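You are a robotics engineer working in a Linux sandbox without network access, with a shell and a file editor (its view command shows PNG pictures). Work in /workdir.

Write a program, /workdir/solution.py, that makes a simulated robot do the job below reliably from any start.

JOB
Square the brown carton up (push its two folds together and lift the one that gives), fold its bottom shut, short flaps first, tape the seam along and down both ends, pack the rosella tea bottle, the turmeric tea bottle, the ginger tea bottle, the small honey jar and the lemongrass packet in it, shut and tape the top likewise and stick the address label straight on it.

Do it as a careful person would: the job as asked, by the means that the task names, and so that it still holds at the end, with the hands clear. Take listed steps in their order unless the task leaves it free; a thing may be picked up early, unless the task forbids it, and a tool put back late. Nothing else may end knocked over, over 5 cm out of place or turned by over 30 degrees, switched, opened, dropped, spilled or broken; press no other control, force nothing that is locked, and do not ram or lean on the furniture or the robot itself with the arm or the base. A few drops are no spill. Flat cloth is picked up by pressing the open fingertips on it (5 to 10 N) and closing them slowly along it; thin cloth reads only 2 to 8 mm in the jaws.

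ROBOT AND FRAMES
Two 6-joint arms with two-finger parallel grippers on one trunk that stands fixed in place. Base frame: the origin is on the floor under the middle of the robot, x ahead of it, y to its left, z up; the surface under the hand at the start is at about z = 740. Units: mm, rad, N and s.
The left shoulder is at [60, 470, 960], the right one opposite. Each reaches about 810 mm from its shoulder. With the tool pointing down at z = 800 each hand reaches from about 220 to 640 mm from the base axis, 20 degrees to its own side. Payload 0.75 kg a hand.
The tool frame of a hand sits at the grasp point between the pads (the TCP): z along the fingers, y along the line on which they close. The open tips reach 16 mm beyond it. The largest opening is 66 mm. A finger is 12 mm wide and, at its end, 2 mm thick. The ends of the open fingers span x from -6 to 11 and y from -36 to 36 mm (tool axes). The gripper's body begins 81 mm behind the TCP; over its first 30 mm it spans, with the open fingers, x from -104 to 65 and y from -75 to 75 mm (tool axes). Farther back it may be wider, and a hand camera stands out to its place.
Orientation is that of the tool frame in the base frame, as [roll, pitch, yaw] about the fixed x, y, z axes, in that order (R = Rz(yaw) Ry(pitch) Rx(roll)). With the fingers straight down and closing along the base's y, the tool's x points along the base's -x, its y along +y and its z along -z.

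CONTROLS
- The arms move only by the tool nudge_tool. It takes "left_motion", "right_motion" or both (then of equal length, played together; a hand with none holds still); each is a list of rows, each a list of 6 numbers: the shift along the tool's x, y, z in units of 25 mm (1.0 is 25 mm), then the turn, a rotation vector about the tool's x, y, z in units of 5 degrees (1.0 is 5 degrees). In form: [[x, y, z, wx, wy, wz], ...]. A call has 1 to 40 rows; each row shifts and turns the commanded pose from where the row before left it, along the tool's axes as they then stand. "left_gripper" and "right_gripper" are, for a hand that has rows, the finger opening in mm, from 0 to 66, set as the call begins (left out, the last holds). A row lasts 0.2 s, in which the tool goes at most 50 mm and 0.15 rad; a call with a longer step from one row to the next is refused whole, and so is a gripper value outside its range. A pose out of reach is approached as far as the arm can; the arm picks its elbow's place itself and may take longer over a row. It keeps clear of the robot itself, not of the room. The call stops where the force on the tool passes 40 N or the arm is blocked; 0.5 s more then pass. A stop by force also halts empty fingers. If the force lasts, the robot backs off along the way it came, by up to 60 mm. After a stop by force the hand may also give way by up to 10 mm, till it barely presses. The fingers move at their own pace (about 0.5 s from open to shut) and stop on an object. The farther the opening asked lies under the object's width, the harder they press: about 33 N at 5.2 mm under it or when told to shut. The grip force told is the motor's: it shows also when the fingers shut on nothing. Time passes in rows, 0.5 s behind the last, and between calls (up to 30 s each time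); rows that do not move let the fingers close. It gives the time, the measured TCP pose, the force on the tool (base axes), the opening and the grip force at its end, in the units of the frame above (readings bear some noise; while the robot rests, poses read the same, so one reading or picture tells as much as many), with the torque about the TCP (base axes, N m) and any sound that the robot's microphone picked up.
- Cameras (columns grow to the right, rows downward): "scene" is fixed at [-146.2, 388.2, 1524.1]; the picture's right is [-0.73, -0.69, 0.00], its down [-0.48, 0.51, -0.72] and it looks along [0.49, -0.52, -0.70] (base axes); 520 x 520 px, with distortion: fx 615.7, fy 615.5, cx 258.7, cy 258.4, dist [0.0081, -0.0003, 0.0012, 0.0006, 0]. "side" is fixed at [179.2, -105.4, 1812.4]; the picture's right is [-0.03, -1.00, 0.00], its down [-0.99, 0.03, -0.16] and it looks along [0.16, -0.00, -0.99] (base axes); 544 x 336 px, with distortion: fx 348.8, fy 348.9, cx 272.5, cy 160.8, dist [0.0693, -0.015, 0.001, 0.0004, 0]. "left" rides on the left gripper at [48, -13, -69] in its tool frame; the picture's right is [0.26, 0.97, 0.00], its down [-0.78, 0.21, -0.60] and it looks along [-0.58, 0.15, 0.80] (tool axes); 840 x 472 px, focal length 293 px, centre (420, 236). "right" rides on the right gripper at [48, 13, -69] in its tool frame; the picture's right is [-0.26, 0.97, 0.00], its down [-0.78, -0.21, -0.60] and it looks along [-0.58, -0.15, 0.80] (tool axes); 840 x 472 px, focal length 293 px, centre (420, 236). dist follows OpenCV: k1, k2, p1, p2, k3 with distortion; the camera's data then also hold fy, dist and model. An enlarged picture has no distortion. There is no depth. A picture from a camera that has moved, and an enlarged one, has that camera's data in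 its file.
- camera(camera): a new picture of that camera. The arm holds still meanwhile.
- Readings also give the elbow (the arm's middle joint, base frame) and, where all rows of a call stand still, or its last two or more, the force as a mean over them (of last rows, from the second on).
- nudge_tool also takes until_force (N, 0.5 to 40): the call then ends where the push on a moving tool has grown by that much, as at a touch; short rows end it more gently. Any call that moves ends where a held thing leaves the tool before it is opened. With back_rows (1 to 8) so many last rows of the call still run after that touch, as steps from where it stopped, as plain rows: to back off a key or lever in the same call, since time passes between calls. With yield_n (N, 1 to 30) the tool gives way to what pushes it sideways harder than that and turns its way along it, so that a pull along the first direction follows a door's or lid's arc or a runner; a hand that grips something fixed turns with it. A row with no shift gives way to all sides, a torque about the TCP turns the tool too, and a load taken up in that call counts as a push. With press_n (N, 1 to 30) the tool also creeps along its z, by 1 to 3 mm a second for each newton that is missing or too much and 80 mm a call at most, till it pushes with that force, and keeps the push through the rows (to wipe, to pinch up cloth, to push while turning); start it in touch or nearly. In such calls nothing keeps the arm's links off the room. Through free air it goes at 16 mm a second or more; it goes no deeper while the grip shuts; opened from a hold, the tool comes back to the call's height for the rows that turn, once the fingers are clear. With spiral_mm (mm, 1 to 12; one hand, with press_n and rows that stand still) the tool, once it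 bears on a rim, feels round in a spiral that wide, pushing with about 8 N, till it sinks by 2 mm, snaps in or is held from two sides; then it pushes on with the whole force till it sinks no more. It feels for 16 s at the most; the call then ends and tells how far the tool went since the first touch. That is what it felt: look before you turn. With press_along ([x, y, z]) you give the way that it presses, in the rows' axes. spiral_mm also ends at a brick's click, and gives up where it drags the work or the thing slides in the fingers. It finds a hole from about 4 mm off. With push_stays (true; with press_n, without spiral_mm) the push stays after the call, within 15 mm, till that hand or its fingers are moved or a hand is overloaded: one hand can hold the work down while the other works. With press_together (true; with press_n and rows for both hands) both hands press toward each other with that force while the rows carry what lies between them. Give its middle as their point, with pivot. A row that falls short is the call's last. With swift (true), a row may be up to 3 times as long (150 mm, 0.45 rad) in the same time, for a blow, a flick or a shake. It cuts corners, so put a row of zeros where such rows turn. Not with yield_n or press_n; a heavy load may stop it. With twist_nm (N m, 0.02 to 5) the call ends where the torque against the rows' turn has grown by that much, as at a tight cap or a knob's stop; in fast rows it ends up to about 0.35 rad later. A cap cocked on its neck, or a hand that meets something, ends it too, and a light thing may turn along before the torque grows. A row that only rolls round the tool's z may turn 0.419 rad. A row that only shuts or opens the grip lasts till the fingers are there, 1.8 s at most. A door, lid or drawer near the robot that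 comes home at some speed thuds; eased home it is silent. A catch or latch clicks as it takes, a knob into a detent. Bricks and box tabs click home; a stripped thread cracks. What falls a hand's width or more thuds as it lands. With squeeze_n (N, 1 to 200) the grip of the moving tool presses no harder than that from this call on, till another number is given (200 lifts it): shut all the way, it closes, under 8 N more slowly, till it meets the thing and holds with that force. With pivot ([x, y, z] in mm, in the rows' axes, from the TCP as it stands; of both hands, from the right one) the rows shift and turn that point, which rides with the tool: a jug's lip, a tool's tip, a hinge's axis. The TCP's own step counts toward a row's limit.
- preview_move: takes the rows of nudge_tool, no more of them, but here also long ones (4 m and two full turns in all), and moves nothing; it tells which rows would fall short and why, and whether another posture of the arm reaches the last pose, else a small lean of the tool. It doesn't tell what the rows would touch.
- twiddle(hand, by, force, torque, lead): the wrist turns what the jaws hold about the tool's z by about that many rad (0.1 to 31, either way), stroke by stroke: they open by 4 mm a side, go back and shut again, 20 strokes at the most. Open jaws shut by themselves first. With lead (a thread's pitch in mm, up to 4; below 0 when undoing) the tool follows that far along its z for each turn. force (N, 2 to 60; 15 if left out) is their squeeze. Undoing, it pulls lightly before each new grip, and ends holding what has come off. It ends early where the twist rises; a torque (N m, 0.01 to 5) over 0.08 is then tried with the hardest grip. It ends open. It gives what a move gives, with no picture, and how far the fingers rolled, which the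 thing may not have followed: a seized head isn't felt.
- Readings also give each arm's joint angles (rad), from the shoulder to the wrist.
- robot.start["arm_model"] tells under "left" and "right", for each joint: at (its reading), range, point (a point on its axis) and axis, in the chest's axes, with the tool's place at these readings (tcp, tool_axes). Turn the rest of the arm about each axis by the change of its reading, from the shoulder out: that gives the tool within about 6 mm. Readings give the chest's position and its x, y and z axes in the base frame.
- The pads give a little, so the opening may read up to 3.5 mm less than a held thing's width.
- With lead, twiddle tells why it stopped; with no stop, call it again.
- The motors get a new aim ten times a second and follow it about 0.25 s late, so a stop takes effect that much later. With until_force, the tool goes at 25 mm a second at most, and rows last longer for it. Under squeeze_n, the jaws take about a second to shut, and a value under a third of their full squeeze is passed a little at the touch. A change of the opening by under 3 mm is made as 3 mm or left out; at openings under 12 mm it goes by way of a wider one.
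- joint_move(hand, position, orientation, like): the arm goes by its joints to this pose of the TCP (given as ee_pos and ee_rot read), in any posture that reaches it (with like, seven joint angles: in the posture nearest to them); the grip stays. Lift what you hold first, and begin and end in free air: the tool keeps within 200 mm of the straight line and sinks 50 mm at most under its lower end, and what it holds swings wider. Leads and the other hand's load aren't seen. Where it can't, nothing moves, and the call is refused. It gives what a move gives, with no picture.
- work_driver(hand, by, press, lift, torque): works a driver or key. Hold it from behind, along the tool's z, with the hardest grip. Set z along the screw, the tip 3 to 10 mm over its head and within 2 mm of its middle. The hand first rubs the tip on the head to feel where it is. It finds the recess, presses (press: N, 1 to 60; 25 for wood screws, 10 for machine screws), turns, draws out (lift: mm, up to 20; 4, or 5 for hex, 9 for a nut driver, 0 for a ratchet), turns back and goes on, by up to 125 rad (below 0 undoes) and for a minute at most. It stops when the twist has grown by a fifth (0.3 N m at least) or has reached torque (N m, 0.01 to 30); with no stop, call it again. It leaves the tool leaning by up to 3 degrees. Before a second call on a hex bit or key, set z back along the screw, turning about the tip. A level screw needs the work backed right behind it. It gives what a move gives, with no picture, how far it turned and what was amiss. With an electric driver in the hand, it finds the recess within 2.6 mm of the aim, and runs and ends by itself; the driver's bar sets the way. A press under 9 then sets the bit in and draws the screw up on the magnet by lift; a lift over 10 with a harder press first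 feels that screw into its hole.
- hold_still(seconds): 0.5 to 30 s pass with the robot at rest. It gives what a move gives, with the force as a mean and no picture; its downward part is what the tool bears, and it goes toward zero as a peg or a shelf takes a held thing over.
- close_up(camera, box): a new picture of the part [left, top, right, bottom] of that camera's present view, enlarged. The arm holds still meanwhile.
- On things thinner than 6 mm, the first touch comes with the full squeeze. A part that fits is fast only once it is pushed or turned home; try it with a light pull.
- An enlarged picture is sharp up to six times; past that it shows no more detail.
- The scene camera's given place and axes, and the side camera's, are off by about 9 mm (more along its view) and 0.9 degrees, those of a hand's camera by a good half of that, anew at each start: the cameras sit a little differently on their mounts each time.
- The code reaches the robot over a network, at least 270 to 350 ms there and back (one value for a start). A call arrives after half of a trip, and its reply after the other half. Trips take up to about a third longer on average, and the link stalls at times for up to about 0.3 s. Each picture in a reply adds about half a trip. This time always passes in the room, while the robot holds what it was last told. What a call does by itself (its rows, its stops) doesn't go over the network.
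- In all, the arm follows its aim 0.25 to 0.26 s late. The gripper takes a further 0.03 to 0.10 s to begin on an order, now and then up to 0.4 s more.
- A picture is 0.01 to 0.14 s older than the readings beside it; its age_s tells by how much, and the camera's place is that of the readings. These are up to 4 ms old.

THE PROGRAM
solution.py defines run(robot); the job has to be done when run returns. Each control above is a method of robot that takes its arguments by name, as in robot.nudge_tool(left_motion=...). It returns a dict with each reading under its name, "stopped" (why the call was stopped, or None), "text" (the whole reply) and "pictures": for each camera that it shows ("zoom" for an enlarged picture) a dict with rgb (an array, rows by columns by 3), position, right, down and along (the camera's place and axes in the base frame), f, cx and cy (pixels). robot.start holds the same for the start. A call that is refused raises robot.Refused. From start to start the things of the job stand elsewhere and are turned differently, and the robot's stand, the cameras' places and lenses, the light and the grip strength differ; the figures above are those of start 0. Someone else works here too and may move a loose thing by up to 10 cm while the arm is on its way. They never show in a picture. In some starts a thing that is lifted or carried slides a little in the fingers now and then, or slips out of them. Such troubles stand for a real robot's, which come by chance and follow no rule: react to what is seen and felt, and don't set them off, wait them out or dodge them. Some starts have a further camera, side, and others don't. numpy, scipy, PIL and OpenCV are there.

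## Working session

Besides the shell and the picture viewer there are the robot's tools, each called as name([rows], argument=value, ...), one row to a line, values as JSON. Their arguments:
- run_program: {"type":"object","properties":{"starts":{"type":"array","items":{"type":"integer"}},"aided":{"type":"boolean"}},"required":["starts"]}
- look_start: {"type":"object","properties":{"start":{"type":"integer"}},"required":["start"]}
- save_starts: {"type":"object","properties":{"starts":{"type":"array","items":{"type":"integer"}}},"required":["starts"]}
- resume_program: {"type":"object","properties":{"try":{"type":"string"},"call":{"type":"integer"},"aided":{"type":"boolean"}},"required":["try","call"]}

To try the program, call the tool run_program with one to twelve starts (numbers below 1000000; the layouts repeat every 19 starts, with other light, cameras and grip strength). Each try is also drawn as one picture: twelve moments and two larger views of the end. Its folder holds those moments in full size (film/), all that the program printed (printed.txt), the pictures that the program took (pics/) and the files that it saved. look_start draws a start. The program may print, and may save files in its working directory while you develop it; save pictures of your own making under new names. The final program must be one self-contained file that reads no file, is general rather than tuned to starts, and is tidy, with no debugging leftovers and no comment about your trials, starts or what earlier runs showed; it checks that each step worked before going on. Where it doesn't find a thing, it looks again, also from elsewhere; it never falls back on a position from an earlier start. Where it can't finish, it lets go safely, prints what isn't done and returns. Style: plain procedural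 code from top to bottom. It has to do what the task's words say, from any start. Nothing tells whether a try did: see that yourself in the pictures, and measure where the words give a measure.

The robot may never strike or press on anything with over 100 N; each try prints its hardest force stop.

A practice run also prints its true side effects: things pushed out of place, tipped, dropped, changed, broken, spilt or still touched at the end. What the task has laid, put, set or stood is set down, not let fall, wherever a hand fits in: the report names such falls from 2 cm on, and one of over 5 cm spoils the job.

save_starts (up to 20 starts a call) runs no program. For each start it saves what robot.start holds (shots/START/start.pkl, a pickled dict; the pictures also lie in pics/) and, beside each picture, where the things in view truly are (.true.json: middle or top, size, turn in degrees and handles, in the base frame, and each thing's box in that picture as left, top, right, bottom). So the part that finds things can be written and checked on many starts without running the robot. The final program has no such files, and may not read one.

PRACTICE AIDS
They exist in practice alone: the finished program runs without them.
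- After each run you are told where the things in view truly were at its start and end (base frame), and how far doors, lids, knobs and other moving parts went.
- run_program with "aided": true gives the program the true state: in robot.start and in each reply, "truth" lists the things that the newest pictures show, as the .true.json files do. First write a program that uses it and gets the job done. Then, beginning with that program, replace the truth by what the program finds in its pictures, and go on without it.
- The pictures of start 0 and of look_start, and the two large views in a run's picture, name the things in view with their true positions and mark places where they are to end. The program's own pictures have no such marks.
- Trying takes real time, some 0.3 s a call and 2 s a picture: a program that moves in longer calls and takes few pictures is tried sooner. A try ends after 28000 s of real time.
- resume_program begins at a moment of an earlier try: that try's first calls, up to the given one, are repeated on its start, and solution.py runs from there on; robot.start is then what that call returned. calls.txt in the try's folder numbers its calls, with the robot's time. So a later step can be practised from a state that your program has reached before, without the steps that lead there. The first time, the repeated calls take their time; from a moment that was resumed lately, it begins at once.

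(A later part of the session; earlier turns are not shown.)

run_program(starts=[14,3,7,12], aided=true)

```text
start 14: the program ran to its end; ended at 820 s after 426 calls; force stops 4, the hardest at 52 N; side effects: none; picture: runs/071_start14/film.png
truly, at the start (base frame, mm): brown carton middle [363.0, -75.0, 742.0], turned -90.0 degrees; rosella tea bottle middle [421.0, 278.0, 795.0], turned 113.0 degrees; brown carton inside top [303.0, -75.0, 818.0], turned -90.0 degrees; turmeric tea bottle middle [247.0, 180.0, 795.0], turned -92.0 degrees; ginger tea bottle middle [251.0, 255.0, 795.0], turned -106.0 degrees; small honey jar middle [316.0, 140.0, 772.0], turned 88.0 degrees; lemongrass packet middle [334.0, 259.0, 770.0], turned 87.0 degrees; address label middle [478.0, 175.0, 815.0], turned -90.0 degrees; brown carton left wall middle [363.0, -40.0, 748.0], turned to 2.0 degrees (shut 90.0, open 0.0); brown carton left bottom flap middle [263.0, -40.0, 748.0], turned to 0.0 degrees (shut 90.0, open 0.0); brown carton front bottom flap middle [259.0, -75.0, 742.0], turned to 0.0 degrees (shut 90.0, open 0.0); brown carton left top flap middle [463.0, -40.0, 748.0], turned to 0.0 degrees (shut 90.0, open 0.0); brown carton front top flap middle [467.0, -75.0, 742.0], turned to 0.0 degrees (shut 90.0, open 0.0); brown carton back wall middle [363.0, -225.0, 751.0], turned to 178.0 degrees (shut 90.0, open 0.0); brown carton back bottom flap middle [259.0, -225.0, 751.0], turned to 0.0 degrees (shut 90.0, open 0.0); brown carton back top flap middle [467.0, -225.0, 751.0], turned to 0.0 degrees (shut 90.0, open 0.0)
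truly, at the end (base frame, mm): brown carton middle [302.0, -250.0, 881.0], turned -19.0 degrees; rosella tea bottle middle [421.0, 278.0, 795.0], turned 113.0 degrees; brown carton inside top [327.0, -178.0, 941.0], turned -19.0 degrees; turmeric tea bottle middle [247.0, 180.0, 795.0], turned -92.0 degrees; ginger tea bottle middle [251.0, 255.0, 795.0], turned -106.0 degrees; small honey jar middle [362.0, 149.0, 772.0], turned 88.0 degrees; lemongrass packet middle [334.0, 259.0, 770.0], turned 87.0 degrees; address label middle [478.0, 175.0, 815.0], turned -90.0 degrees; brown carton right bottom flap middle [412.0, -205.0, 969.0], turned to 47.5 degrees (shut 90.0, open 0.0); brown carton back bottom flap middle [365.0, -102.0, 985.0], turned to -11.5 degrees (shut 90.0, open 0.0); brown carton front bottom flap middle [302.0, -252.0, 985.0], turned to -2.9 degrees (shut 90.0, open 0.0); brown carton right wall middle [438.0, -216.0, 881.0], turned to 85.7 degrees (shut 90.0, open 0.0); brown carton left bottom flap middle [252.0, -154.0, 970.0], turned to 46.3 degrees (shut 90.0, open 0.0); brown carton back wall middle [363.0, -109.0, 881.0], turned to 94.3 degrees (shut 90.0, open 0.0); brown carton left wall middle [227.0, -143.0, 881.0], turned to 85.7 degrees (shut 90.0, open 0.0); brown carton right top flap middle [438.0, -216.0, 782.0], turned to 0.0 degrees (shut 90.0, open 0.0)
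truly, parts that move: brown carton left wall turns from 90 (shut) to 0 (open) degrees: 2 at the start, 2 to 135 on the way, 85.7 at the end; brown carton left bottom flap turns from 90 (shut) to 0 (open) degrees: 0 at the start, 0 to 79.4 on the way, 46.3 at the end; brown carton front bottom flap turns from 90 (shut) to 0 (open) degrees: 0 at the start, -14.6 to 0.3 on the way, -2.9 at the end; brown carton left top flap turns from 90 (shut) to 0 (open) degrees: 0 at the start, 0 to 0 on the way, 0 at the end; brown carton front top flap turns from 90 (shut) to 0 (open) degrees: 0 at the start, 0 to 1.5 on the way, 1.5 at the end; brown carton back wall turns from 90 (shut) to 0 (open) degrees: 178 at the start, 45 to 178 on the way, 94.3 at the end; brown carton back bottom flap turns from 90 (shut) to 0 (open) degrees: 0 at the start, -25.6 to 0 on the way, -11.5 at the end; brown carton back top flap turns from 90 (shut) to 0 (open) degrees: 0 at the start, -1 to 0.5 on the way, 0.5 at the end

start 3: the program ran to its end; ended at 1521 s after 812 calls; force stops 0; side effects: none; picture: runs/071_start3/film.png
truly, at the start (base frame, mm): brown carton middle [349.0, -175.0, 742.0], turned -75.0 degrees; rosella tea bottle middle [310.0, 1.0, 795.0], turned 140.0 degrees; brown carton inside top [291.0, -190.0, 818.0], turned -75.0 degrees; turmeric tea bottle middle [402.0, 162.0, 795.0], turned 49.0 degrees; ginger tea bottle middle [344.0, 283.0, 795.0], turned -18.0 degrees; small honey jar middle [407.0, 50.0, 772.0], turned -82.0 degrees; lemongrass packet middle [466.0, 251.0, 770.0], turned 174.0 degrees; address label middle [572.0, 131.0, 815.0], turned -82.0 degrees; brown carton left wall middle [340.0, -141.0, 748.0], turned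 to 2.0 degrees (shut 90.0, open 0.0); brown carton left top flap middle [436.0, -114.0, 748.0], turned to 0.0 degrees (shut 90.0, open 0.0); brown carton front top flap middle [449.0, -147.0, 742.0], turned to 0.0 degrees (shut 90.0, open 0.0); brown carton back wall middle [389.0, -319.0, 751.0], turned to 178.0 degrees (shut 90.0, open 0.0); brown carton left bottom flap middle [243.0, -167.0, 748.0], turned to 0.0 degrees (shut 90.0, open 0.0); brown carton front bottom flap middle [249.0, -202.0, 742.0], turned to 0.0 degrees (shut 90.0, open 0.0); brown carton back top flap middle [489.0, -292.0, 751.0], turned to 0.0 degrees (shut 90.0, open 0.0); brown carton back bottom flap middle [288.0, -347.0, 751.0], turned to 0.0 degrees (shut 90.0, open 0.0)
truly, at the end (base frame, mm): brown carton middle [319.0, -256.0, 807.0], turned 162.0 degrees; rosella tea bottle middle [357.0, -138.0, 799.0], turned 152.0 degrees; brown carton inside top [343.0, -183.0, 748.0], turned 162.0 degrees; turmeric tea bottle middle [345.0, -199.0, 799.0], turned -34.0 degrees; ginger tea bottle middle [323.0, -234.0, 799.0], turned -85.0 degrees; small honey jar middle [394.0, -167.0, 780.0], turned -67.0 degrees; lemongrass packet middle [308.0, -140.0, 777.0], turned -110.0 degrees; address label middle [572.0, 131.0, 815.0], turned -82.0 degrees; brown carton front top flap middle [313.0, -276.0, 905.0], turned to -32.8 degrees (shut 90.0, open 0.0); brown carton left top flap middle [446.0, -217.0, 907.0], turned to 0.1 degrees (shut 90.0, open 0.0); blue tape gun middle [458.0, -557.0, 769.0], turned 27.0 degrees; brown carton right top flap middle [233.0, -148.0, 907.0], turned to -0.0 degrees (shut 90.0, open 0.0); brown carton left wall middle [446.0, -217.0, 807.0], turned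 to 87.4 degrees (shut 90.0, open 0.0); label feeder middle [598.0, 135.0, 777.0], turned -82.0 degrees; brown carton back top flap middle [367.0, -86.0, 903.0], turned to -37.1 degrees (shut 90.0, open 0.0); brown carton front bottom flap middle [331.0, -220.0, 742.0], turned to 90.2 degrees (shut 90.0, open 0.0)
truly, parts that move: brown carton left wall turns from 90 (shut) to 0 (open) degrees: 2 at the start, 2 to 135 on the way, 87.4 at the end; brown carton left top flap turns from 90 (shut) to 0 (open) degrees: 0 at the start, 0 to 0.1 on the way, 0.1 at the end; brown carton front top flap turns from 90 (shut) to 0 (open) degrees: 0 at the start, -68.3 to 1.3 on the way, -32.8 at the end; brown carton back wall turns from 90 (shut) to 0 (open) degrees: 178 at the start, 45 to 178 on the way, 92.6 at the end; brown carton left bottom flap turns from 90 (shut) to 0 (open) degrees: 0 at the start, 0 to 151.8 on the way, 89.9 at the end; brown carton front bottom flap turns from 90 (shut) to 0 (open) degrees: 0 at the start, -4.2 to 90.4 on the way, 90.2 at the end; brown carton back top flap turns from 90 (shut) to 0 (open) degrees: 0 at the start, -76.3 to 1.9 on the way, -37.1 at the end; brown carton back bottom flap turns from 90 (shut) to 0 (open) degrees: 0 at the start, -7.5 to 90.5 on the way, 90.2 at the end

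start 7: the program ran to its end; ended at 1184 s after 538 calls; force stops 0; side effects: none; picture: runs/071_start7/film.png
truly, at the start (base frame, mm): brown carton middle [435.0, -127.0, 742.0], turned -52.0 degrees; rosella tea bottle middle [343.0, 58.0, 795.0], turned -72.0 degrees; brown carton inside top [388.0, -163.0, 818.0], turned -52.0 degrees; turmeric tea bottle middle [323.0, 186.0, 795.0], turned -159.0 degrees; ginger tea bottle middle [353.0, 306.0, 795.0], turned 105.0 degrees; small honey jar middle [450.0, 105.0, 772.0], turned -12.0 degrees; lemongrass packet middle [451.0, 286.0, 770.0], turned -63.0 degrees; address label middle [611.0, 149.0, 815.0], turned -107.0 degrees; brown carton left bottom flap middle [335.0, -160.0, 748.0], turned to 0.0 degrees (shut 90.0, open 0.0); brown carton left wall middle [414.0, -99.0, 748.0], turned to 2.0 degrees (shut 90.0, open 0.0); brown carton front bottom flap middle [353.0, -190.0, 742.0], turned to 0.0 degrees (shut 90.0, open 0.0); brown carton left top flap middle [493.0, -37.0, 748.0], turned to 0.0 degrees (shut 90.0, open 0.0); brown carton front top flap middle [517.0, -63.0, 742.0], turned to 0.0 degrees (shut 90.0, open 0.0); brown carton back bottom flap middle [446.0, -309.0, 751.0], turned to 0.0 degrees (shut 90.0, open 0.0); brown carton back wall middle [528.0, -245.0, 751.0], turned to 178.0 degrees (shut 90.0, open 0.0); label feeder middle [636.0, 141.0, 777.0], turned -107.0 degrees
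truly, at the end (base frame, mm): brown carton middle [365.0, -235.0, 881.0], turned -21.0 degrees; rosella tea bottle middle [493.0, 189.0, 795.0], turned -70.0 degrees; brown carton inside top [392.0, -163.0, 941.0], turned -21.0 degrees; turmeric tea bottle middle [323.0, 186.0, 795.0], turned -159.0 degrees; ginger tea bottle middle [353.0, 306.0, 795.0], turned 105.0 degrees; small honey jar middle [450.0, 105.0, 772.0], turned -12.0 degrees; lemongrass packet middle [451.0, 286.0, 770.0], turned -63.0 degrees; address label middle [611.0, 149.0, 815.0], turned -107.0 degrees; brown carton right bottom flap middle [465.0, -189.0, 938.0], turned to 97.7 degrees (shut 90.0, open 0.0); brown carton back bottom flap middle [416.0, -119.0, 973.0], turned to 46.7 degrees (shut 90.0, open 0.0); brown carton front bottom flap middle [375.0, -209.0, 973.0], turned to 46.7 degrees (shut 90.0, open 0.0); brown carton right wall middle [500.0, -203.0, 881.0], turned to 87.4 degrees (shut 90.0, open 0.0); brown carton back wall middle [425.0, -93.0, 881.0], turned to 92.6 degrees (shut 90.0, open 0.0); brown carton left bottom flap middle [326.0, -140.0, 942.0], turned to 92.1 degrees (shut 90.0, open 0.0); brown carton right top flap middle [500.0, -204.0, 782.0], turned to -0.0 degrees (shut 90.0, open 0.0); brown carton left wall middle [291.0, -125.0, 881.0], turned to 87.4 degrees (shut 90.0, open 0.0)
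truly, parts that move: brown carton left bottom flap turns from 90 (shut) to 0 (open) degrees: 0 at the start, 0 to 160.8 on the way, 92.1 at the end; brown carton left wall turns from 90 (shut) to 0 (open) degrees: 2 at the start, 2 to 135 on the way, 87.4 at the end; brown carton front bottom flap turns from 90 (shut) to 0 (open) degrees: 0 at the start, -11.6 to 90.4 on the way, 46.7 at the end; brown carton left top flap turns from 90 (shut) to 0 (open) degrees: 0 at the start, 0 to 0 on the way, 0 at the end; brown carton front top flap turns from 90 (shut) to 0 (open) degrees: 0 at the start, -0.1 to 1.2 on the way, 0.5 at the end; brown carton back bottom flap turns from 90 (shut) to 0 (open) degrees: 0 at the start, -15.5 to 90.5 on the way, 46.7 at the end; brown carton back wall turns from 90 (shut) to 0 (open) degrees: 178 at the start, 45 to 178 on the way, 92.6 at the end; brown carton back top flap turns from 90 (shut) to 0 (open) degrees: 0 at the start, 0 to 1.5 on the way, 1.3 at the end

start 12: the program ran to its end; ended at 1873 s after 996 calls; force stops 0; side effects: none; picture: runs/071_start12/film.png
truly, at the start (base frame, mm): brown carton middle [363.0, -114.0, 742.0], turned -78.0 degrees; rosella tea bottle middle [412.0, 148.0, 795.0], turned -67.0 degrees; brown carton inside top [305.0, -127.0, 818.0], turned -78.0 degrees; turmeric tea bottle middle [575.0, 13.0, 795.0], turned 101.0 degrees; ginger tea bottle middle [276.0, 135.0, 795.0], turned -28.0 degrees; small honey jar middle [363.0, 49.0, 772.0], turned -85.0 degrees; lemongrass packet middle [314.0, 230.0, 770.0], turned 60.0 degrees; address label middle [562.0, 145.0, 815.0], turned -99.0 degrees; brown carton left bottom flap middle [258.0, -100.0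, 748.0], turned to 0.0 degrees (shut 90.0, open 0.0); brown carton front bottom flap middle [262.0, -136.0, 742.0], turned to 0.0 degrees (shut 90.0, open 0.0); brown carton left wall middle [356.0, -80.0, 748.0], turned to 2.0 degrees (shut 90.0, open 0.0); brown carton back bottom flap middle [292.0, -282.0, 751.0], turned to 0.0 degrees (shut 90.0, open 0.0); brown carton back wall middle [394.0, -261.0, 751.0], turned to 178.0 degrees (shut 90.0, open 0.0); brown carton left top flap middle [454.0, -59.0, 748.0], turned to 0.0 degrees (shut 90.0, open 0.0); brown carton right bottom flap middle [303.0, -316.0, 744.0], turned to -0.0 degrees (shut 90.0, open 0.0); brown carton front top flap middle [465.0, -93.0, 742.0], turned to 0.0 degrees (shut 90.0, open 0.0)
truly, at the end (base frame, mm): brown carton middle [325.0, -232.0, 807.0], turned 157.0 degrees; rosella tea bottle middle [357.0, -168.0, 799.0], turned -178.0 degrees; brown carton inside top [354.0, -161.0, 748.0], turned 157.0 degrees; turmeric tea bottle middle [367.0, -131.0, 799.0], turned 100.0 degrees; ginger tea bottle middle [596.0, 423.0, 795.0], turned -30.0 degrees; small honey jar middle [410.0, -155.0, 780.0], turned -148.0 degrees; lemongrass packet middle [318.0, -122.0, 777.0], turned 68.0 degrees; address label middle [562.0, 145.0, 815.0], turned -99.0 degrees; brown carton front top flap middle [316.0, -252.0, 904.0], turned to -34.9 degrees (shut 90.0, open 0.0); brown carton left top flap middle [454.0, -203.0, 907.0], turned to 0.5 degrees (shut 90.0, open 0.0); blue tape gun middle [505.0, -496.0, 769.0], turned 20.0 degrees; label feeder middle [588.0, 140.0, 777.0], turned -99.0 degrees; brown carton left wall middle [455.0, -203.0, 807.0], turned to 87.5 degrees (shut 90.0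, open 0.0); brown carton right top flap middle [248.0, -117.0, 907.0], turned to -0.0 degrees (shut 90.0, open 0.0); brown carton back top flap middle [387.0, -66.0, 903.0], turned to -38.6 degrees (shut 90.0, open 0.0); brown carton front bottom flap middle [339.0, -197.0, 742.0], turned to 90.2 degrees (shut 90.0, open 0.0)
truly, parts that move: brown carton left bottom flap turns from 90 (shut) to 0 (open) degrees: 0 at the start, 0 to 162.1 on the way, 89.9 at the end; brown carton front bottom flap turns from 90 (shut) to 0 (open) degrees: 0 at the start, -3.8 to 90.5 on the way, 90.2 at the end; brown carton left wall turns from 90 (shut) to 0 (open) degrees: 2 at the start, 2 to 135 on the way, 87.5 at the end; brown carton back bottom flap turns from 90 (shut) to 0 (open) degrees: 0 at the start, -7.5 to 90.5 on the way, 90.2 at the end; brown carton back wall turns from 90 (shut) to 0 (open) degrees: 178 at the start, 45 to 178 on the way, 92.5 at the end; brown carton left top flap turns from 90 (shut) to 0 (open) degrees: 0 at the start, 0 to 0.6 on the way, 0.5 at the end; brown carton right bottom flap turns from 90 (shut) to 0 (open) degrees: -0 at the start, -0 to 167.9 on the way, 89.9 at the end; brown carton front top flap turns from 90 (shut) to 0 (open) degrees: 0 at the start, -70.6 to 1.4 on the way, -34.9 at the end
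```

```bash
cd /workdir/dev && cat > lg <<'E'
#!/usr/bin/env python3
"""lg run start [step0 [step1]] [-g regex] [-v regex]: part of a try's log"""
import sys,glob,re
a=sys.argv[1:]; opt={}
for o in ('-g','-v'):
    if o in a: i=a.index(o); opt[o]=a[i+1]; del a[i:i+2]
ds=sorted(glob.glob(f'/workdir/runs/{int(a[0]):03d}_start{a[1]}')); s0=int(a[2]) if len(a)>2 else 0; s1=int(a[3]) if len(a)>3 else s0 if len(a)>2 else 99
for d in ds:
    step=s0 if len(a)<=2 else -1; print('##',d.split('/')[-1])
    for l in open(d+'/log.txt'):
        if l.startswith('=='): step=int(l.split()[1])
        if s0<=step<=s1 and ('-g' not in opt or re.search(opt['-g'],l)) and not('-v' in opt and re.search(opt['-v'],l)):
            l=re.sub(r'np\.float\d+\(([^)]*)\)',r'\1',re.sub(' +',' ',l.rstrip())).replace('[ ','[').replace(' ]',']').replace(' (the readings are from after the stop); the commanded pose is now the measured one','')
            print(l[:230])
E
chmod +x lg; ./lg 71 14 1 -g "touch|TROUBLE|carton"; ./lg 71 14 2 3 | head -50
```

```text
## 071_start14
== 1 squaring the carton up 79 196
touch -1 2.4 #131 t=286 |l [343 50 757] e=[-1 0 3] F=[-4 6 9] g=0.0
touch 3 5.2 #137 t=294 |r [332 -354 758] e=[-1 1 2] F=[-9 -6 22] g=0.0
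TROUBLE the fingertips did not catch the carton's folds
touch -1 2.6 #181 t=363 |l [331 51 757] e=[-2 0 4] F=[-5 8 12] g=0.0
touch 1 4.9 #188 t=371 |r [338 -355 758] e=[0 0 4] F=[-11 -7 28] g=0.0
TROUBLE the fingertips did not catch the carton's folds
touch -1 2.4 #232 t=441 |l [321 56 757] e=[-1 0 3] F=[-3 5 10] g=0.0
touch 1 5.1 #239 t=449 |r [340 -350 758] e=[0 0 4] F=[-10 -6 24] g=0.0
carton 0.47 #272 (267,-225,-0) shear -5 flaps [0 0 0 0] | off [-2.6 0.3 -0.] yaw -0.4 th 83 [0.0, 0.0, 0.0, 0.0]
## 071_start14
== 2 standing it up 272 508
standing room 25
pinch #280 t=536 |l [202 -182 897] e=[0 -2 1] F=[-1 7 5] g=12.2
 C=[335 -218 742] -89.6/0 lw=82 rw=82
tipped #282 t=542 |l [294 -180 994] e=[0 0 -2] F=[0 -1 -7] g=2.4
 C=[350 -214 800] -89.6/25 lw=81 rw=81
carried #283 t=551 |l [341 -73 1029] e=[-1 -1 -1] F=[-3 12 -4] g=2.4
 C=[318 -223 890] -22.6/87 bb=-2 lw=81 rw=81
carton 0.52 #289 (355,-158,67) shear -7 flaps [0 0 0 0] | off [0.2 1.7 0.5] yaw -1.4 th 80 [-0.0, 0.3, 0.0, 0.0]
carton 0.49 #303 (355,-158,67) shear -7 flaps [2 0 2 1] | off [0.6 1.3 0.5] yaw -1.3 th 80 [-0.0, 0.3, 0.0, 0.0]
== 3 folding the bottom 303 579
fold 0 behind [0. 1.] #311 t=599 |l [209 -127 1008] e=[0 0 0] F=[0 -1 2] g=0.0 |r [473 -246 1012] e=[0 -1 3] F=[12 5 3] g=0.0
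 C=[316 -226 881] -21.6/90 lw=80 rw=80
fold 0 behind [0. 0.] #312 t=600 |l [229 -134 1006] e=[0 1 -2] F=[-2 13 -3] g=0.0 |r [453 -238 1011] e=[0 -1 1] F=[11 6 2] g=0.0
 C=[316 -227 881] -21.6/90 lw=80 rw=80
fold 20 behind [7. 6.] #313 t=602 |l [239 -146 1003] e=[-10 -2 -2] F=[-5 13 0] g=0.0 |r [437 -233 1010] e=[4 -4 3] F=[13 3 4] g=0.0
 C=[317 -231 881] -20.6/89 lb=13 lw=80 rb=12 rw=80
fold 45 behind [10. 5.] #314 t=604 |l [250 -157 994] e=[-18 -5 0] F=[-8 15 3] g=0.0 |r [420 -225 999] e=[4 -4 3] F=[3 -2 9] g=0.0
 C=[315 -235 881] -20.6/90 bb=-7 fb=-4 lb=31 lw=78 rb=39 rw=78
fold 90 behind [23. 19.] #315 t=607 |l [262 -167 982] e=[-23 -9 23] F=[-10 22 17] g=0.0 |r [408 -221 979] e=[6 -7 19] F=[-6 -8 27] g=0.0
 C=[314 -239 881] -20.6/90 bb=-23 fb=-15 lb=57 lw=78 rb=66 rw=78
TROUBLE a move was stopped (stopped in row 4 (right hand): the force on the tool passed its limit at 46 N)
carton 0.51 #333 (343,-168,71) shear -9 flaps [-13 0 31 38] | off [-1.6 -2.1 0.5] yaw 0.5 th 81 [-11.7, -3.0, 29.7, 37.8]
fold 0 behind [1. 0.] #341 t=658 |l [195 -147 1007] e=[-1 0 -1] F=[0 -2 4] g=0.0 |r [467 -248 1011] e=[0 -1 1] F=[13 5 2] g=0.0
 C=[309 -234 881] -19.6/90 bb=-12 fb=-3 lb=30 lw=81 rb=38 rw=81
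fold 0 behind [-0. 1.] #342 t=660 |l [216 -154 1007] e=[0 0 -1] F=[-2 14 -3] g=0.0 |r [447 -243 1012] e=[0 -2 2] F=[11 5 3] g=0.0
 C=[309 -234 881] -19.6/90 bb=-12 fb=-3 lb=30 lw=81 rb=38 rw=81
fold 20 behind [-6. -4.] #343 t=661 |l [244 -159 1003] e=[7 2 -2] F=[-2 15 -2] g=0.0 |r [423 -230 1007] e=[-3 4 0] F=[10 5 1] g=0.0
 C=[311 -235 881] -19.6/90 bb=-12 fb=-3 lb=30 lw=81 rb=38 rw=81
fold 45 behind [-3. -4.] #344 t=663 |l [259 -166 994] e=[4 1 -1] F=[-5 15 2] g=0.0 |r [404 -225 995] e=[-5 2 -1] F=[2 0 4] g=0.0
 C=[317 -239 881] -18.6/90 bb=-12 fb=-6 lb=46 lw=81 rb=52 rw=81
fold 90 behind [22. 15.] #345 t=666 |l [268 -176 981] e=[-5 -3 22] F=[-8 22 15] g=0.0 |r [396 -226 975] e=[3 -5 15] F=[-9 -10 25] g=0.0
 C=[315 -244 881] -18.6/90 bb=-26 fb=-14 lb=65 lw=81 rb=74 rw=81
TROUBLE a move was stopped (stopped in row 4 (right hand): the force on the tool passed its limit at 48 N)
carton 0.54 #364 (346,-169,71) shear -9 flaps [-11 -2 35 47] | off [-1.4 3.2 0.5] yaw -0.4 th 82 [-11.8, -3.5, 35.0, 42.3]
fold 0 behind [2. -0.] #372 t=718 |l [197 -147 1008] e=[-2 1 0] F=[0 -1 3] g=0.0 |r [469 -249 1011] e=[0 -1 1] F=[13 6 2] g=0.0
 C=[311 -240 881] -18.6/90 bb=-12 fb=-4 lb=35 lw=82 rb=42 rw=82
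fold 0 behind [0. -0.] #373 t=719 |l [218 -153 1006] e=[0 1 -1] F=[-2 14 -3] g=0.0 |r [449 -242 1010] e=[0 0 0] F=[11 4 2] g=0.0
 C=[311 -240 881] -18.6/90 bb=-12 fb=-4 lb=35 lw=82 rb=42 rw=82
fold 20 behind [-7. -4.] #374 t=721 |l [248 -158 1003] e=[9 4 -2] F=[-2 14 -4] g=0.0 |r [425 -232 1008] e=[-3 3 0] F=[9 5 2] g=0.0
 C=[311 -240 881] -18.6/90 bb=-12 fb=-4 lb=35 lw=82 rb=42 rw=82
fold 45 behind [-4. -4.] #375 t=723 |l [263 -166 992] e=[4 2 -2] F=[-6 17 1] g=0.0 |r [407 -224 996] e=[-4 4 0] F=[1 0 3] g=0.0
 C=[314 -243 881] -18.6/90 bb=-12 fb=-6 lb=50 lw=82 rb=49 rw=82
fold 90 behind [21. 14.] #376 t=726 |l [270 -176 980] e=[-6 -2 21] F=[-8 20 15] g=0.0 |r [400 -227 973] e=[4 -6 14] F=[-5 -8 24] g=0.0
 C=[312 -250 881] -18.6/90 bb=-22 fb=-14 lb=67 lw=82 rb=74 rw=82
TROUBLE a move was stopped (stopped in row 4 (right hand): the force on the tool passed its limit at 52 N)
carton 0.52 #395 (338,-178,71) shear -6 flaps [-13 -2 42 42] | off [-3.8 -0.4 0.5] yaw 0.0 th 84 [-11.6, -3.5, 37.5, 43.1]
fold 0 behind [-0. 0.] #403 t=778 |l [191 -157 1007] e=[1 1 -1] F=[0 -3 4] g=0.0 |r [462 -256 1011] e=[0 0 1] F=[11 4 2] g=0.0
 C=[309 -247 881] -18.6/90 bb=-12 fb=-4 lb=38 lw=84 rb=43 rw=84
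```

```bash
cd /workdir/dev && for s in 3 7 12; do ./lg 71 $s 3 | sed -n '1,2p;7,14p;19,21p' | cut -c1-150; done; ./lg 71 14 1 | grep -A1 "lifted"; for s in 3 7 12; do ./lg 71 $s 1 -g "touch|lifted|TROUB"; done
```

```text
## 071_start3
== 3 folding the bottom 218 448
fold 20 behind [9. 6.] #228 t=471 |l [239 -147 1006] e=[-11 -3 0] F=[-7 14 0] g=0.0 |r [438 -235 1010] e=[3 -6 3] F=[15 2 4] g=0.0
 C=[316 -230 881] -21.8/89 lb=14 lw=81 rb=13 rw=81
fold 45 behind [8. 2.] #229 t=473 |l [254 -157 994] e=[-15 -6 0] F=[-8 14 2] g=0.0 |r [418 -224 997] e=[1 -2 1] F=[1 -3 8] g=0.0
 C=[315 -232 881] -21.8/90 bb=-5 fb=-4 lb=38 lw=81 rb=42 rw=81
fold 90 behind [-5. -3.] #230 t=476 |l [278 -161 954] e=[-8 -3 -5] F=[-6 13 2] g=0.0 |r [407 -219 957] e=[4 -5 -3] F=[1 -2 4] g=0.0
 C=[324 -234 881] -22.8/90 lb=101 lw=88 rb=94 rw=88
fold 125 behind [-5. -4.] #231 t=478 |l [273 -157 928] e=[-6 -2 -3] F=[-2 6 4] g=0.0 |r [414 -219 929] e=[3 -3 -2] F=[-10 -5 2] g=0.0
 C=[325 -233 881] -22.8/90 lb=136 lw=88 rb=128 rw=88
crease down #249 t=513 |r [283 -99 920] e=[-1 -1 -1] F=[2 1 5] g=55.1
crease 48 #250 t=515 |r [284 -99 919] e=[-3 1 -2] F=[-2 -3 2] g=46.2
 C=[322 -229 881] -21.8/90 lb=135 lw=87 rb=66
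## 071_start7
== 3 folding the bottom 226 480
fold 20 behind [9. 8.] #236 t=504 |l [259 -155 1004] e=[-12 -4 -1] F=[-8 15 0] g=0.0 |r [463 -238 1010] e=[6 -5 2] F=[17 4 4] g=0.0
 C=[343 -234 881] -19.9/89 lb=12 lw=81 rb=13 rw=81
fold 45 behind [11. 6.] #237 t=506 |l [270 -165 995] e=[-20 -7 0] F=[-11 15 3] g=0.0 |r [443 -230 999] e=[4 -5 3] F=[12 2 6] g=0.0
 C=[341 -239 881] -19.9/90 bb=-5 fb=-3 lb=34 lw=81 rb=40 rw=81
fold 90 behind [23. 20.] #238 t=508 |l [281 -176 982] e=[-26 -11 23] F=[-11 17 15] g=0.0 |r [432 -228 980] e=[7 -10 20] F=[-1 -7 29] g=0.0
 C=[340 -244 881] -19.9/90 bb=-16 fb=-12 lb=61 lw=81 rb=66 rw=81
fold 125 behind [-3. -4.] #239 t=510 |l [297 -164 928] e=[-3 -2 -3] F=[0 2 3] g=0.0 |r [434 -222 928] e=[1 -2 -3] F=[-10 -5 2] g=0.0
 C=[352 -239 881] -19.9/90 bb=-4 lb=137 lw=88 rb=128 rw=88
crease down #257 t=548 |r [301 -113 919] e=[-2 -2 -2] F=[2 0 5] g=55.1
crease 48 #258 t=549 |r [301 -113 918] e=[-5 -1 -3] F=[-4 -3 2] g=46.4
 C=[348 -233 881] -18.9/90 bb=-4 lb=136 lw=86 rb=67
## 071_start12
== 3 folding the bottom 202 435
fold 20 behind [8. 6.] #212 t=458 |l [237 -153 1005] e=[-11 -3 -1] F=[-7 15 0] g=0.0 |r [439 -236 1010] e=[4 -5 3] F=[15 4 4] g=0.0
 C=[319 -233 881] -20.9/89 lb=13 lw=81 rb=12 rw=81
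fold 45 behind [11. 4.] #213 t=460 |l [249 -163 994] e=[-19 -5 0] F=[-9 16 2] g=0.0 |r [420 -227 998] e=[2 -3 2] F=[5 -2 10] g=0.0
 C=[317 -237 881] -19.9/90 bb=-5 fb=-4 lb=35 lw=80 rb=40 rw=80
fold 90 behind [-4. -1.] #214 t=462 |l [274 -168 955] e=[-11 -4 -4] F=[-5 11 4] g=0.0 |r [407 -221 959] e=[4 -5 -1] F=[4 0 7] g=0.0
 C=[328 -239 881] -20.9/90 lb=103 lw=88 rb=94 rw=88
fold 125 behind [-3. -2.] #215 t=465 |l [275 -161 928] e=[-2 0 -2] F=[1 -1 7] g=0.0 |r [412 -220 929] e=[1 -3 -2] F=[-9 -5 2] g=0.0
 C=[329 -238 881] -20.9/90 lb=137 lw=88 rb=129 rw=88
crease down #235 t=503 |r [279 -108 919] e=[0 0 -2] F=[1 1 5] g=54.8
crease 48 #236 t=505 |r [279 -108 918] e=[-4 1 -3] F=[-5 -5 2] g=48.2
 C=[325 -234 881] -19.9/90 lb=135 lw=87 rb=67
lifted #143 t=304 |l [314 28 758] e=[-30 -23 3] F=[0 0 -2] g=0.0 |r [326 -307 802] e=[-9 23 4] F=[0 0 -5] g=0.0
 C=[338 -89 742] -89.6/0
--
lifted #195 t=383 |l [306 29 759] e=[-28 -22 4] F=[2 -2 -3] g=0.0 |r [328 -305 801] e=[-9 24 3] F=[0 0 -6] g=0.0
 C=[327 -85 742] -84.6/0
--
lifted #244 t=459 |l [320 55 757] e=[-2 0 2] F=[0 12 2] g=0.0 |r [337 -320 798] e=[-2 5 1] F=[0 -14 -5] g=0.0
 C=[327 -60 742] -86.6/0 lw=16 rw=16
## 071_start3
touch -1 2.1 #145 t=312 |l [327 -57 756] e=[-3 0 3] F=[-4 6 9] g=0.0
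touch 1 4.0 #152 t=320 |r [352 -463 757] e=[-1 -1 3] F=[-10 -1 22] g=0.0
lifted #159 t=332 |l [329 -56 757] e=[-1 1 2] F=[3 10 3] g=0.0 |r [347 -433 797] e=[-2 2 1] F=[0 -16 -4] g=0.0
## 071_start7
touch 1 4.0 #153 t=338 |l [337 24 758] e=[-2 0 3] F=[-3 5 14] g=0.0
touch 3 6.4 #159 t=345 |r [389 -379 759] e=[1 0 3] F=[-1 -2 10] g=0.0
lifted #166 t=357 |l [337 25 758] e=[-1 1 2] F=[-4 17 3] g=0.0 |r [384 -350 799] e=[-1 3 1] F=[1 -16 -5] g=0.0
## 071_start12
touch 1 4.1 #130 t=294 |l [335 15 758] e=[-3 0 3] F=[-4 8 10] g=0.0
touch 3 7.1 #136 t=302 |r [351 -390 760] e=[1 0 4] F=[-8 -3 21] g=0.0
lifted #143 t=313 |l [335 16 759] e=[-2 1 2] F=[4 9 0] g=0.0 |r [345 -361 798] e=[-2 3 0] F=[-1 -16 -5] g=0.0
```

```bash
cd /workdir/dev; ls; wc -l *.py
```

```text
build.sh
cal.py
cal0.py
cal10.pkl
cal14.pkl
cal19.pkl
cal5.pkl
cals.py
cam.py
chk.py
common.py
dbg.py
dry.py
dry2.py
dryx.py
e0.py
e1.py
e10.py
e11.py
e12.py
e13.py
e14.py
e15.py
e16.py
e17.py
e18.py
e19.py
e2.py
e20.py
e21.py
e22.py
e23.py
e24.py
e25.py
e26.py
e27.py
e28.py
e29.py
e3.py
e30.py
e31.py
e32.py
e33.py
e34.py
e35.py
e36.py
e37.py
e38.py
e4.py
e5.py
e6.py
e7.py
e8.py
e9.py
find.py
fit.py
fit2.py
fit3.py
fit4.py
fit5.py
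fit6.py
fl.py
gun.py
ids.py
kp.py
lay.py
lb.py
lg
lib.py
lib_old.py
log
mkcal.py
mkid.py
mkres.py
mont.py
off.py
ov.py
pk.py
plat.py
rc.py
rec.py
res.py
room.py
rv.py
s1.py
s2.py
s3.py
s4.py
s5.py
s6.py
see.py
sq.py
st.py
t1.py
t10.py
t11.py
t12.py
t2.py
t3.py
t4.py
t5.py
t6.py
t7.py
t8.py
t9.py
tail.py
tn.py
tour.pkl
tour.py
up.py
vis0.py
    60 cal.py
    72 cal0.py
     6 cals.py
    59 cam.py
     8 chk.py
    33 common.py
   108 dbg.py
    55 dry.py
    61 dry2.py
    21 dryx.py
     1 e0.py
    25 e1.py
    30 e10.py
     7 e11.py
    16 e12.py
    26 e13.py
    14 e14.py
    26 e15.py
    12 e16.py
    16 e17.py
     7 e18.py
    24 e19.py
    30 e2.py
    10 e20.py
    24 e21.py
    23 e22.py
    11 e23.py
     4 e24.py
     6 e25.py
    18 e26.py
     5 e27.py
    12 e28.py
    14 e29.py
    65 e3.py
     3 e30.py
    23 e31.py
     8 e32.py
     2 e33.py
     2 e34.py
     2 e35.py
     2 e36.py
     2 e37.py
     8 e38.py
    69 e4.py
    64 e5.py
    45 e6.py
    77 e7.py
    41 e8.py
    28 e9.py
   170 find.py
    41 fit.py
    20 fit2.py
    22 fit3.py
    18 fit4.py
    13 fit5.py
    16 fit6.py
    47 fl.py
   105 gun.py
     3 ids.py
    34 kp.py
    29 lay.py
    35 lb.py
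   320 lib.py
   287 lib_old.py
    15 mkcal.py
     6 mkid.py
    19 mkres.py
    25 mont.py
    23 off.py
    10 ov.py
    54 pk.py
    11 plat.py
    15 rc.py
    20 rec.py
     6 res.py
   135 room.py
    17 rv.py
   271 s1.py
   296 s2.py
   146 s3.py
   263 s4.py
   173 s5.py
   121 s6.py
   170 see.py
    24 sq.py
    59 st.py
    14 t1.py
     9 t10.py
    20 t11.py
     9 t12.py
    15 t2.py
    12 t3.py
    12 t4.py
    15 t5.py
    18 t6.py
    19 t7.py
    15 t8.py
    12 t9.py
    13 tail.py
    22 tn.py
    48 tour.py
    23 up.py
    24 vis0.py
  4624 total
```

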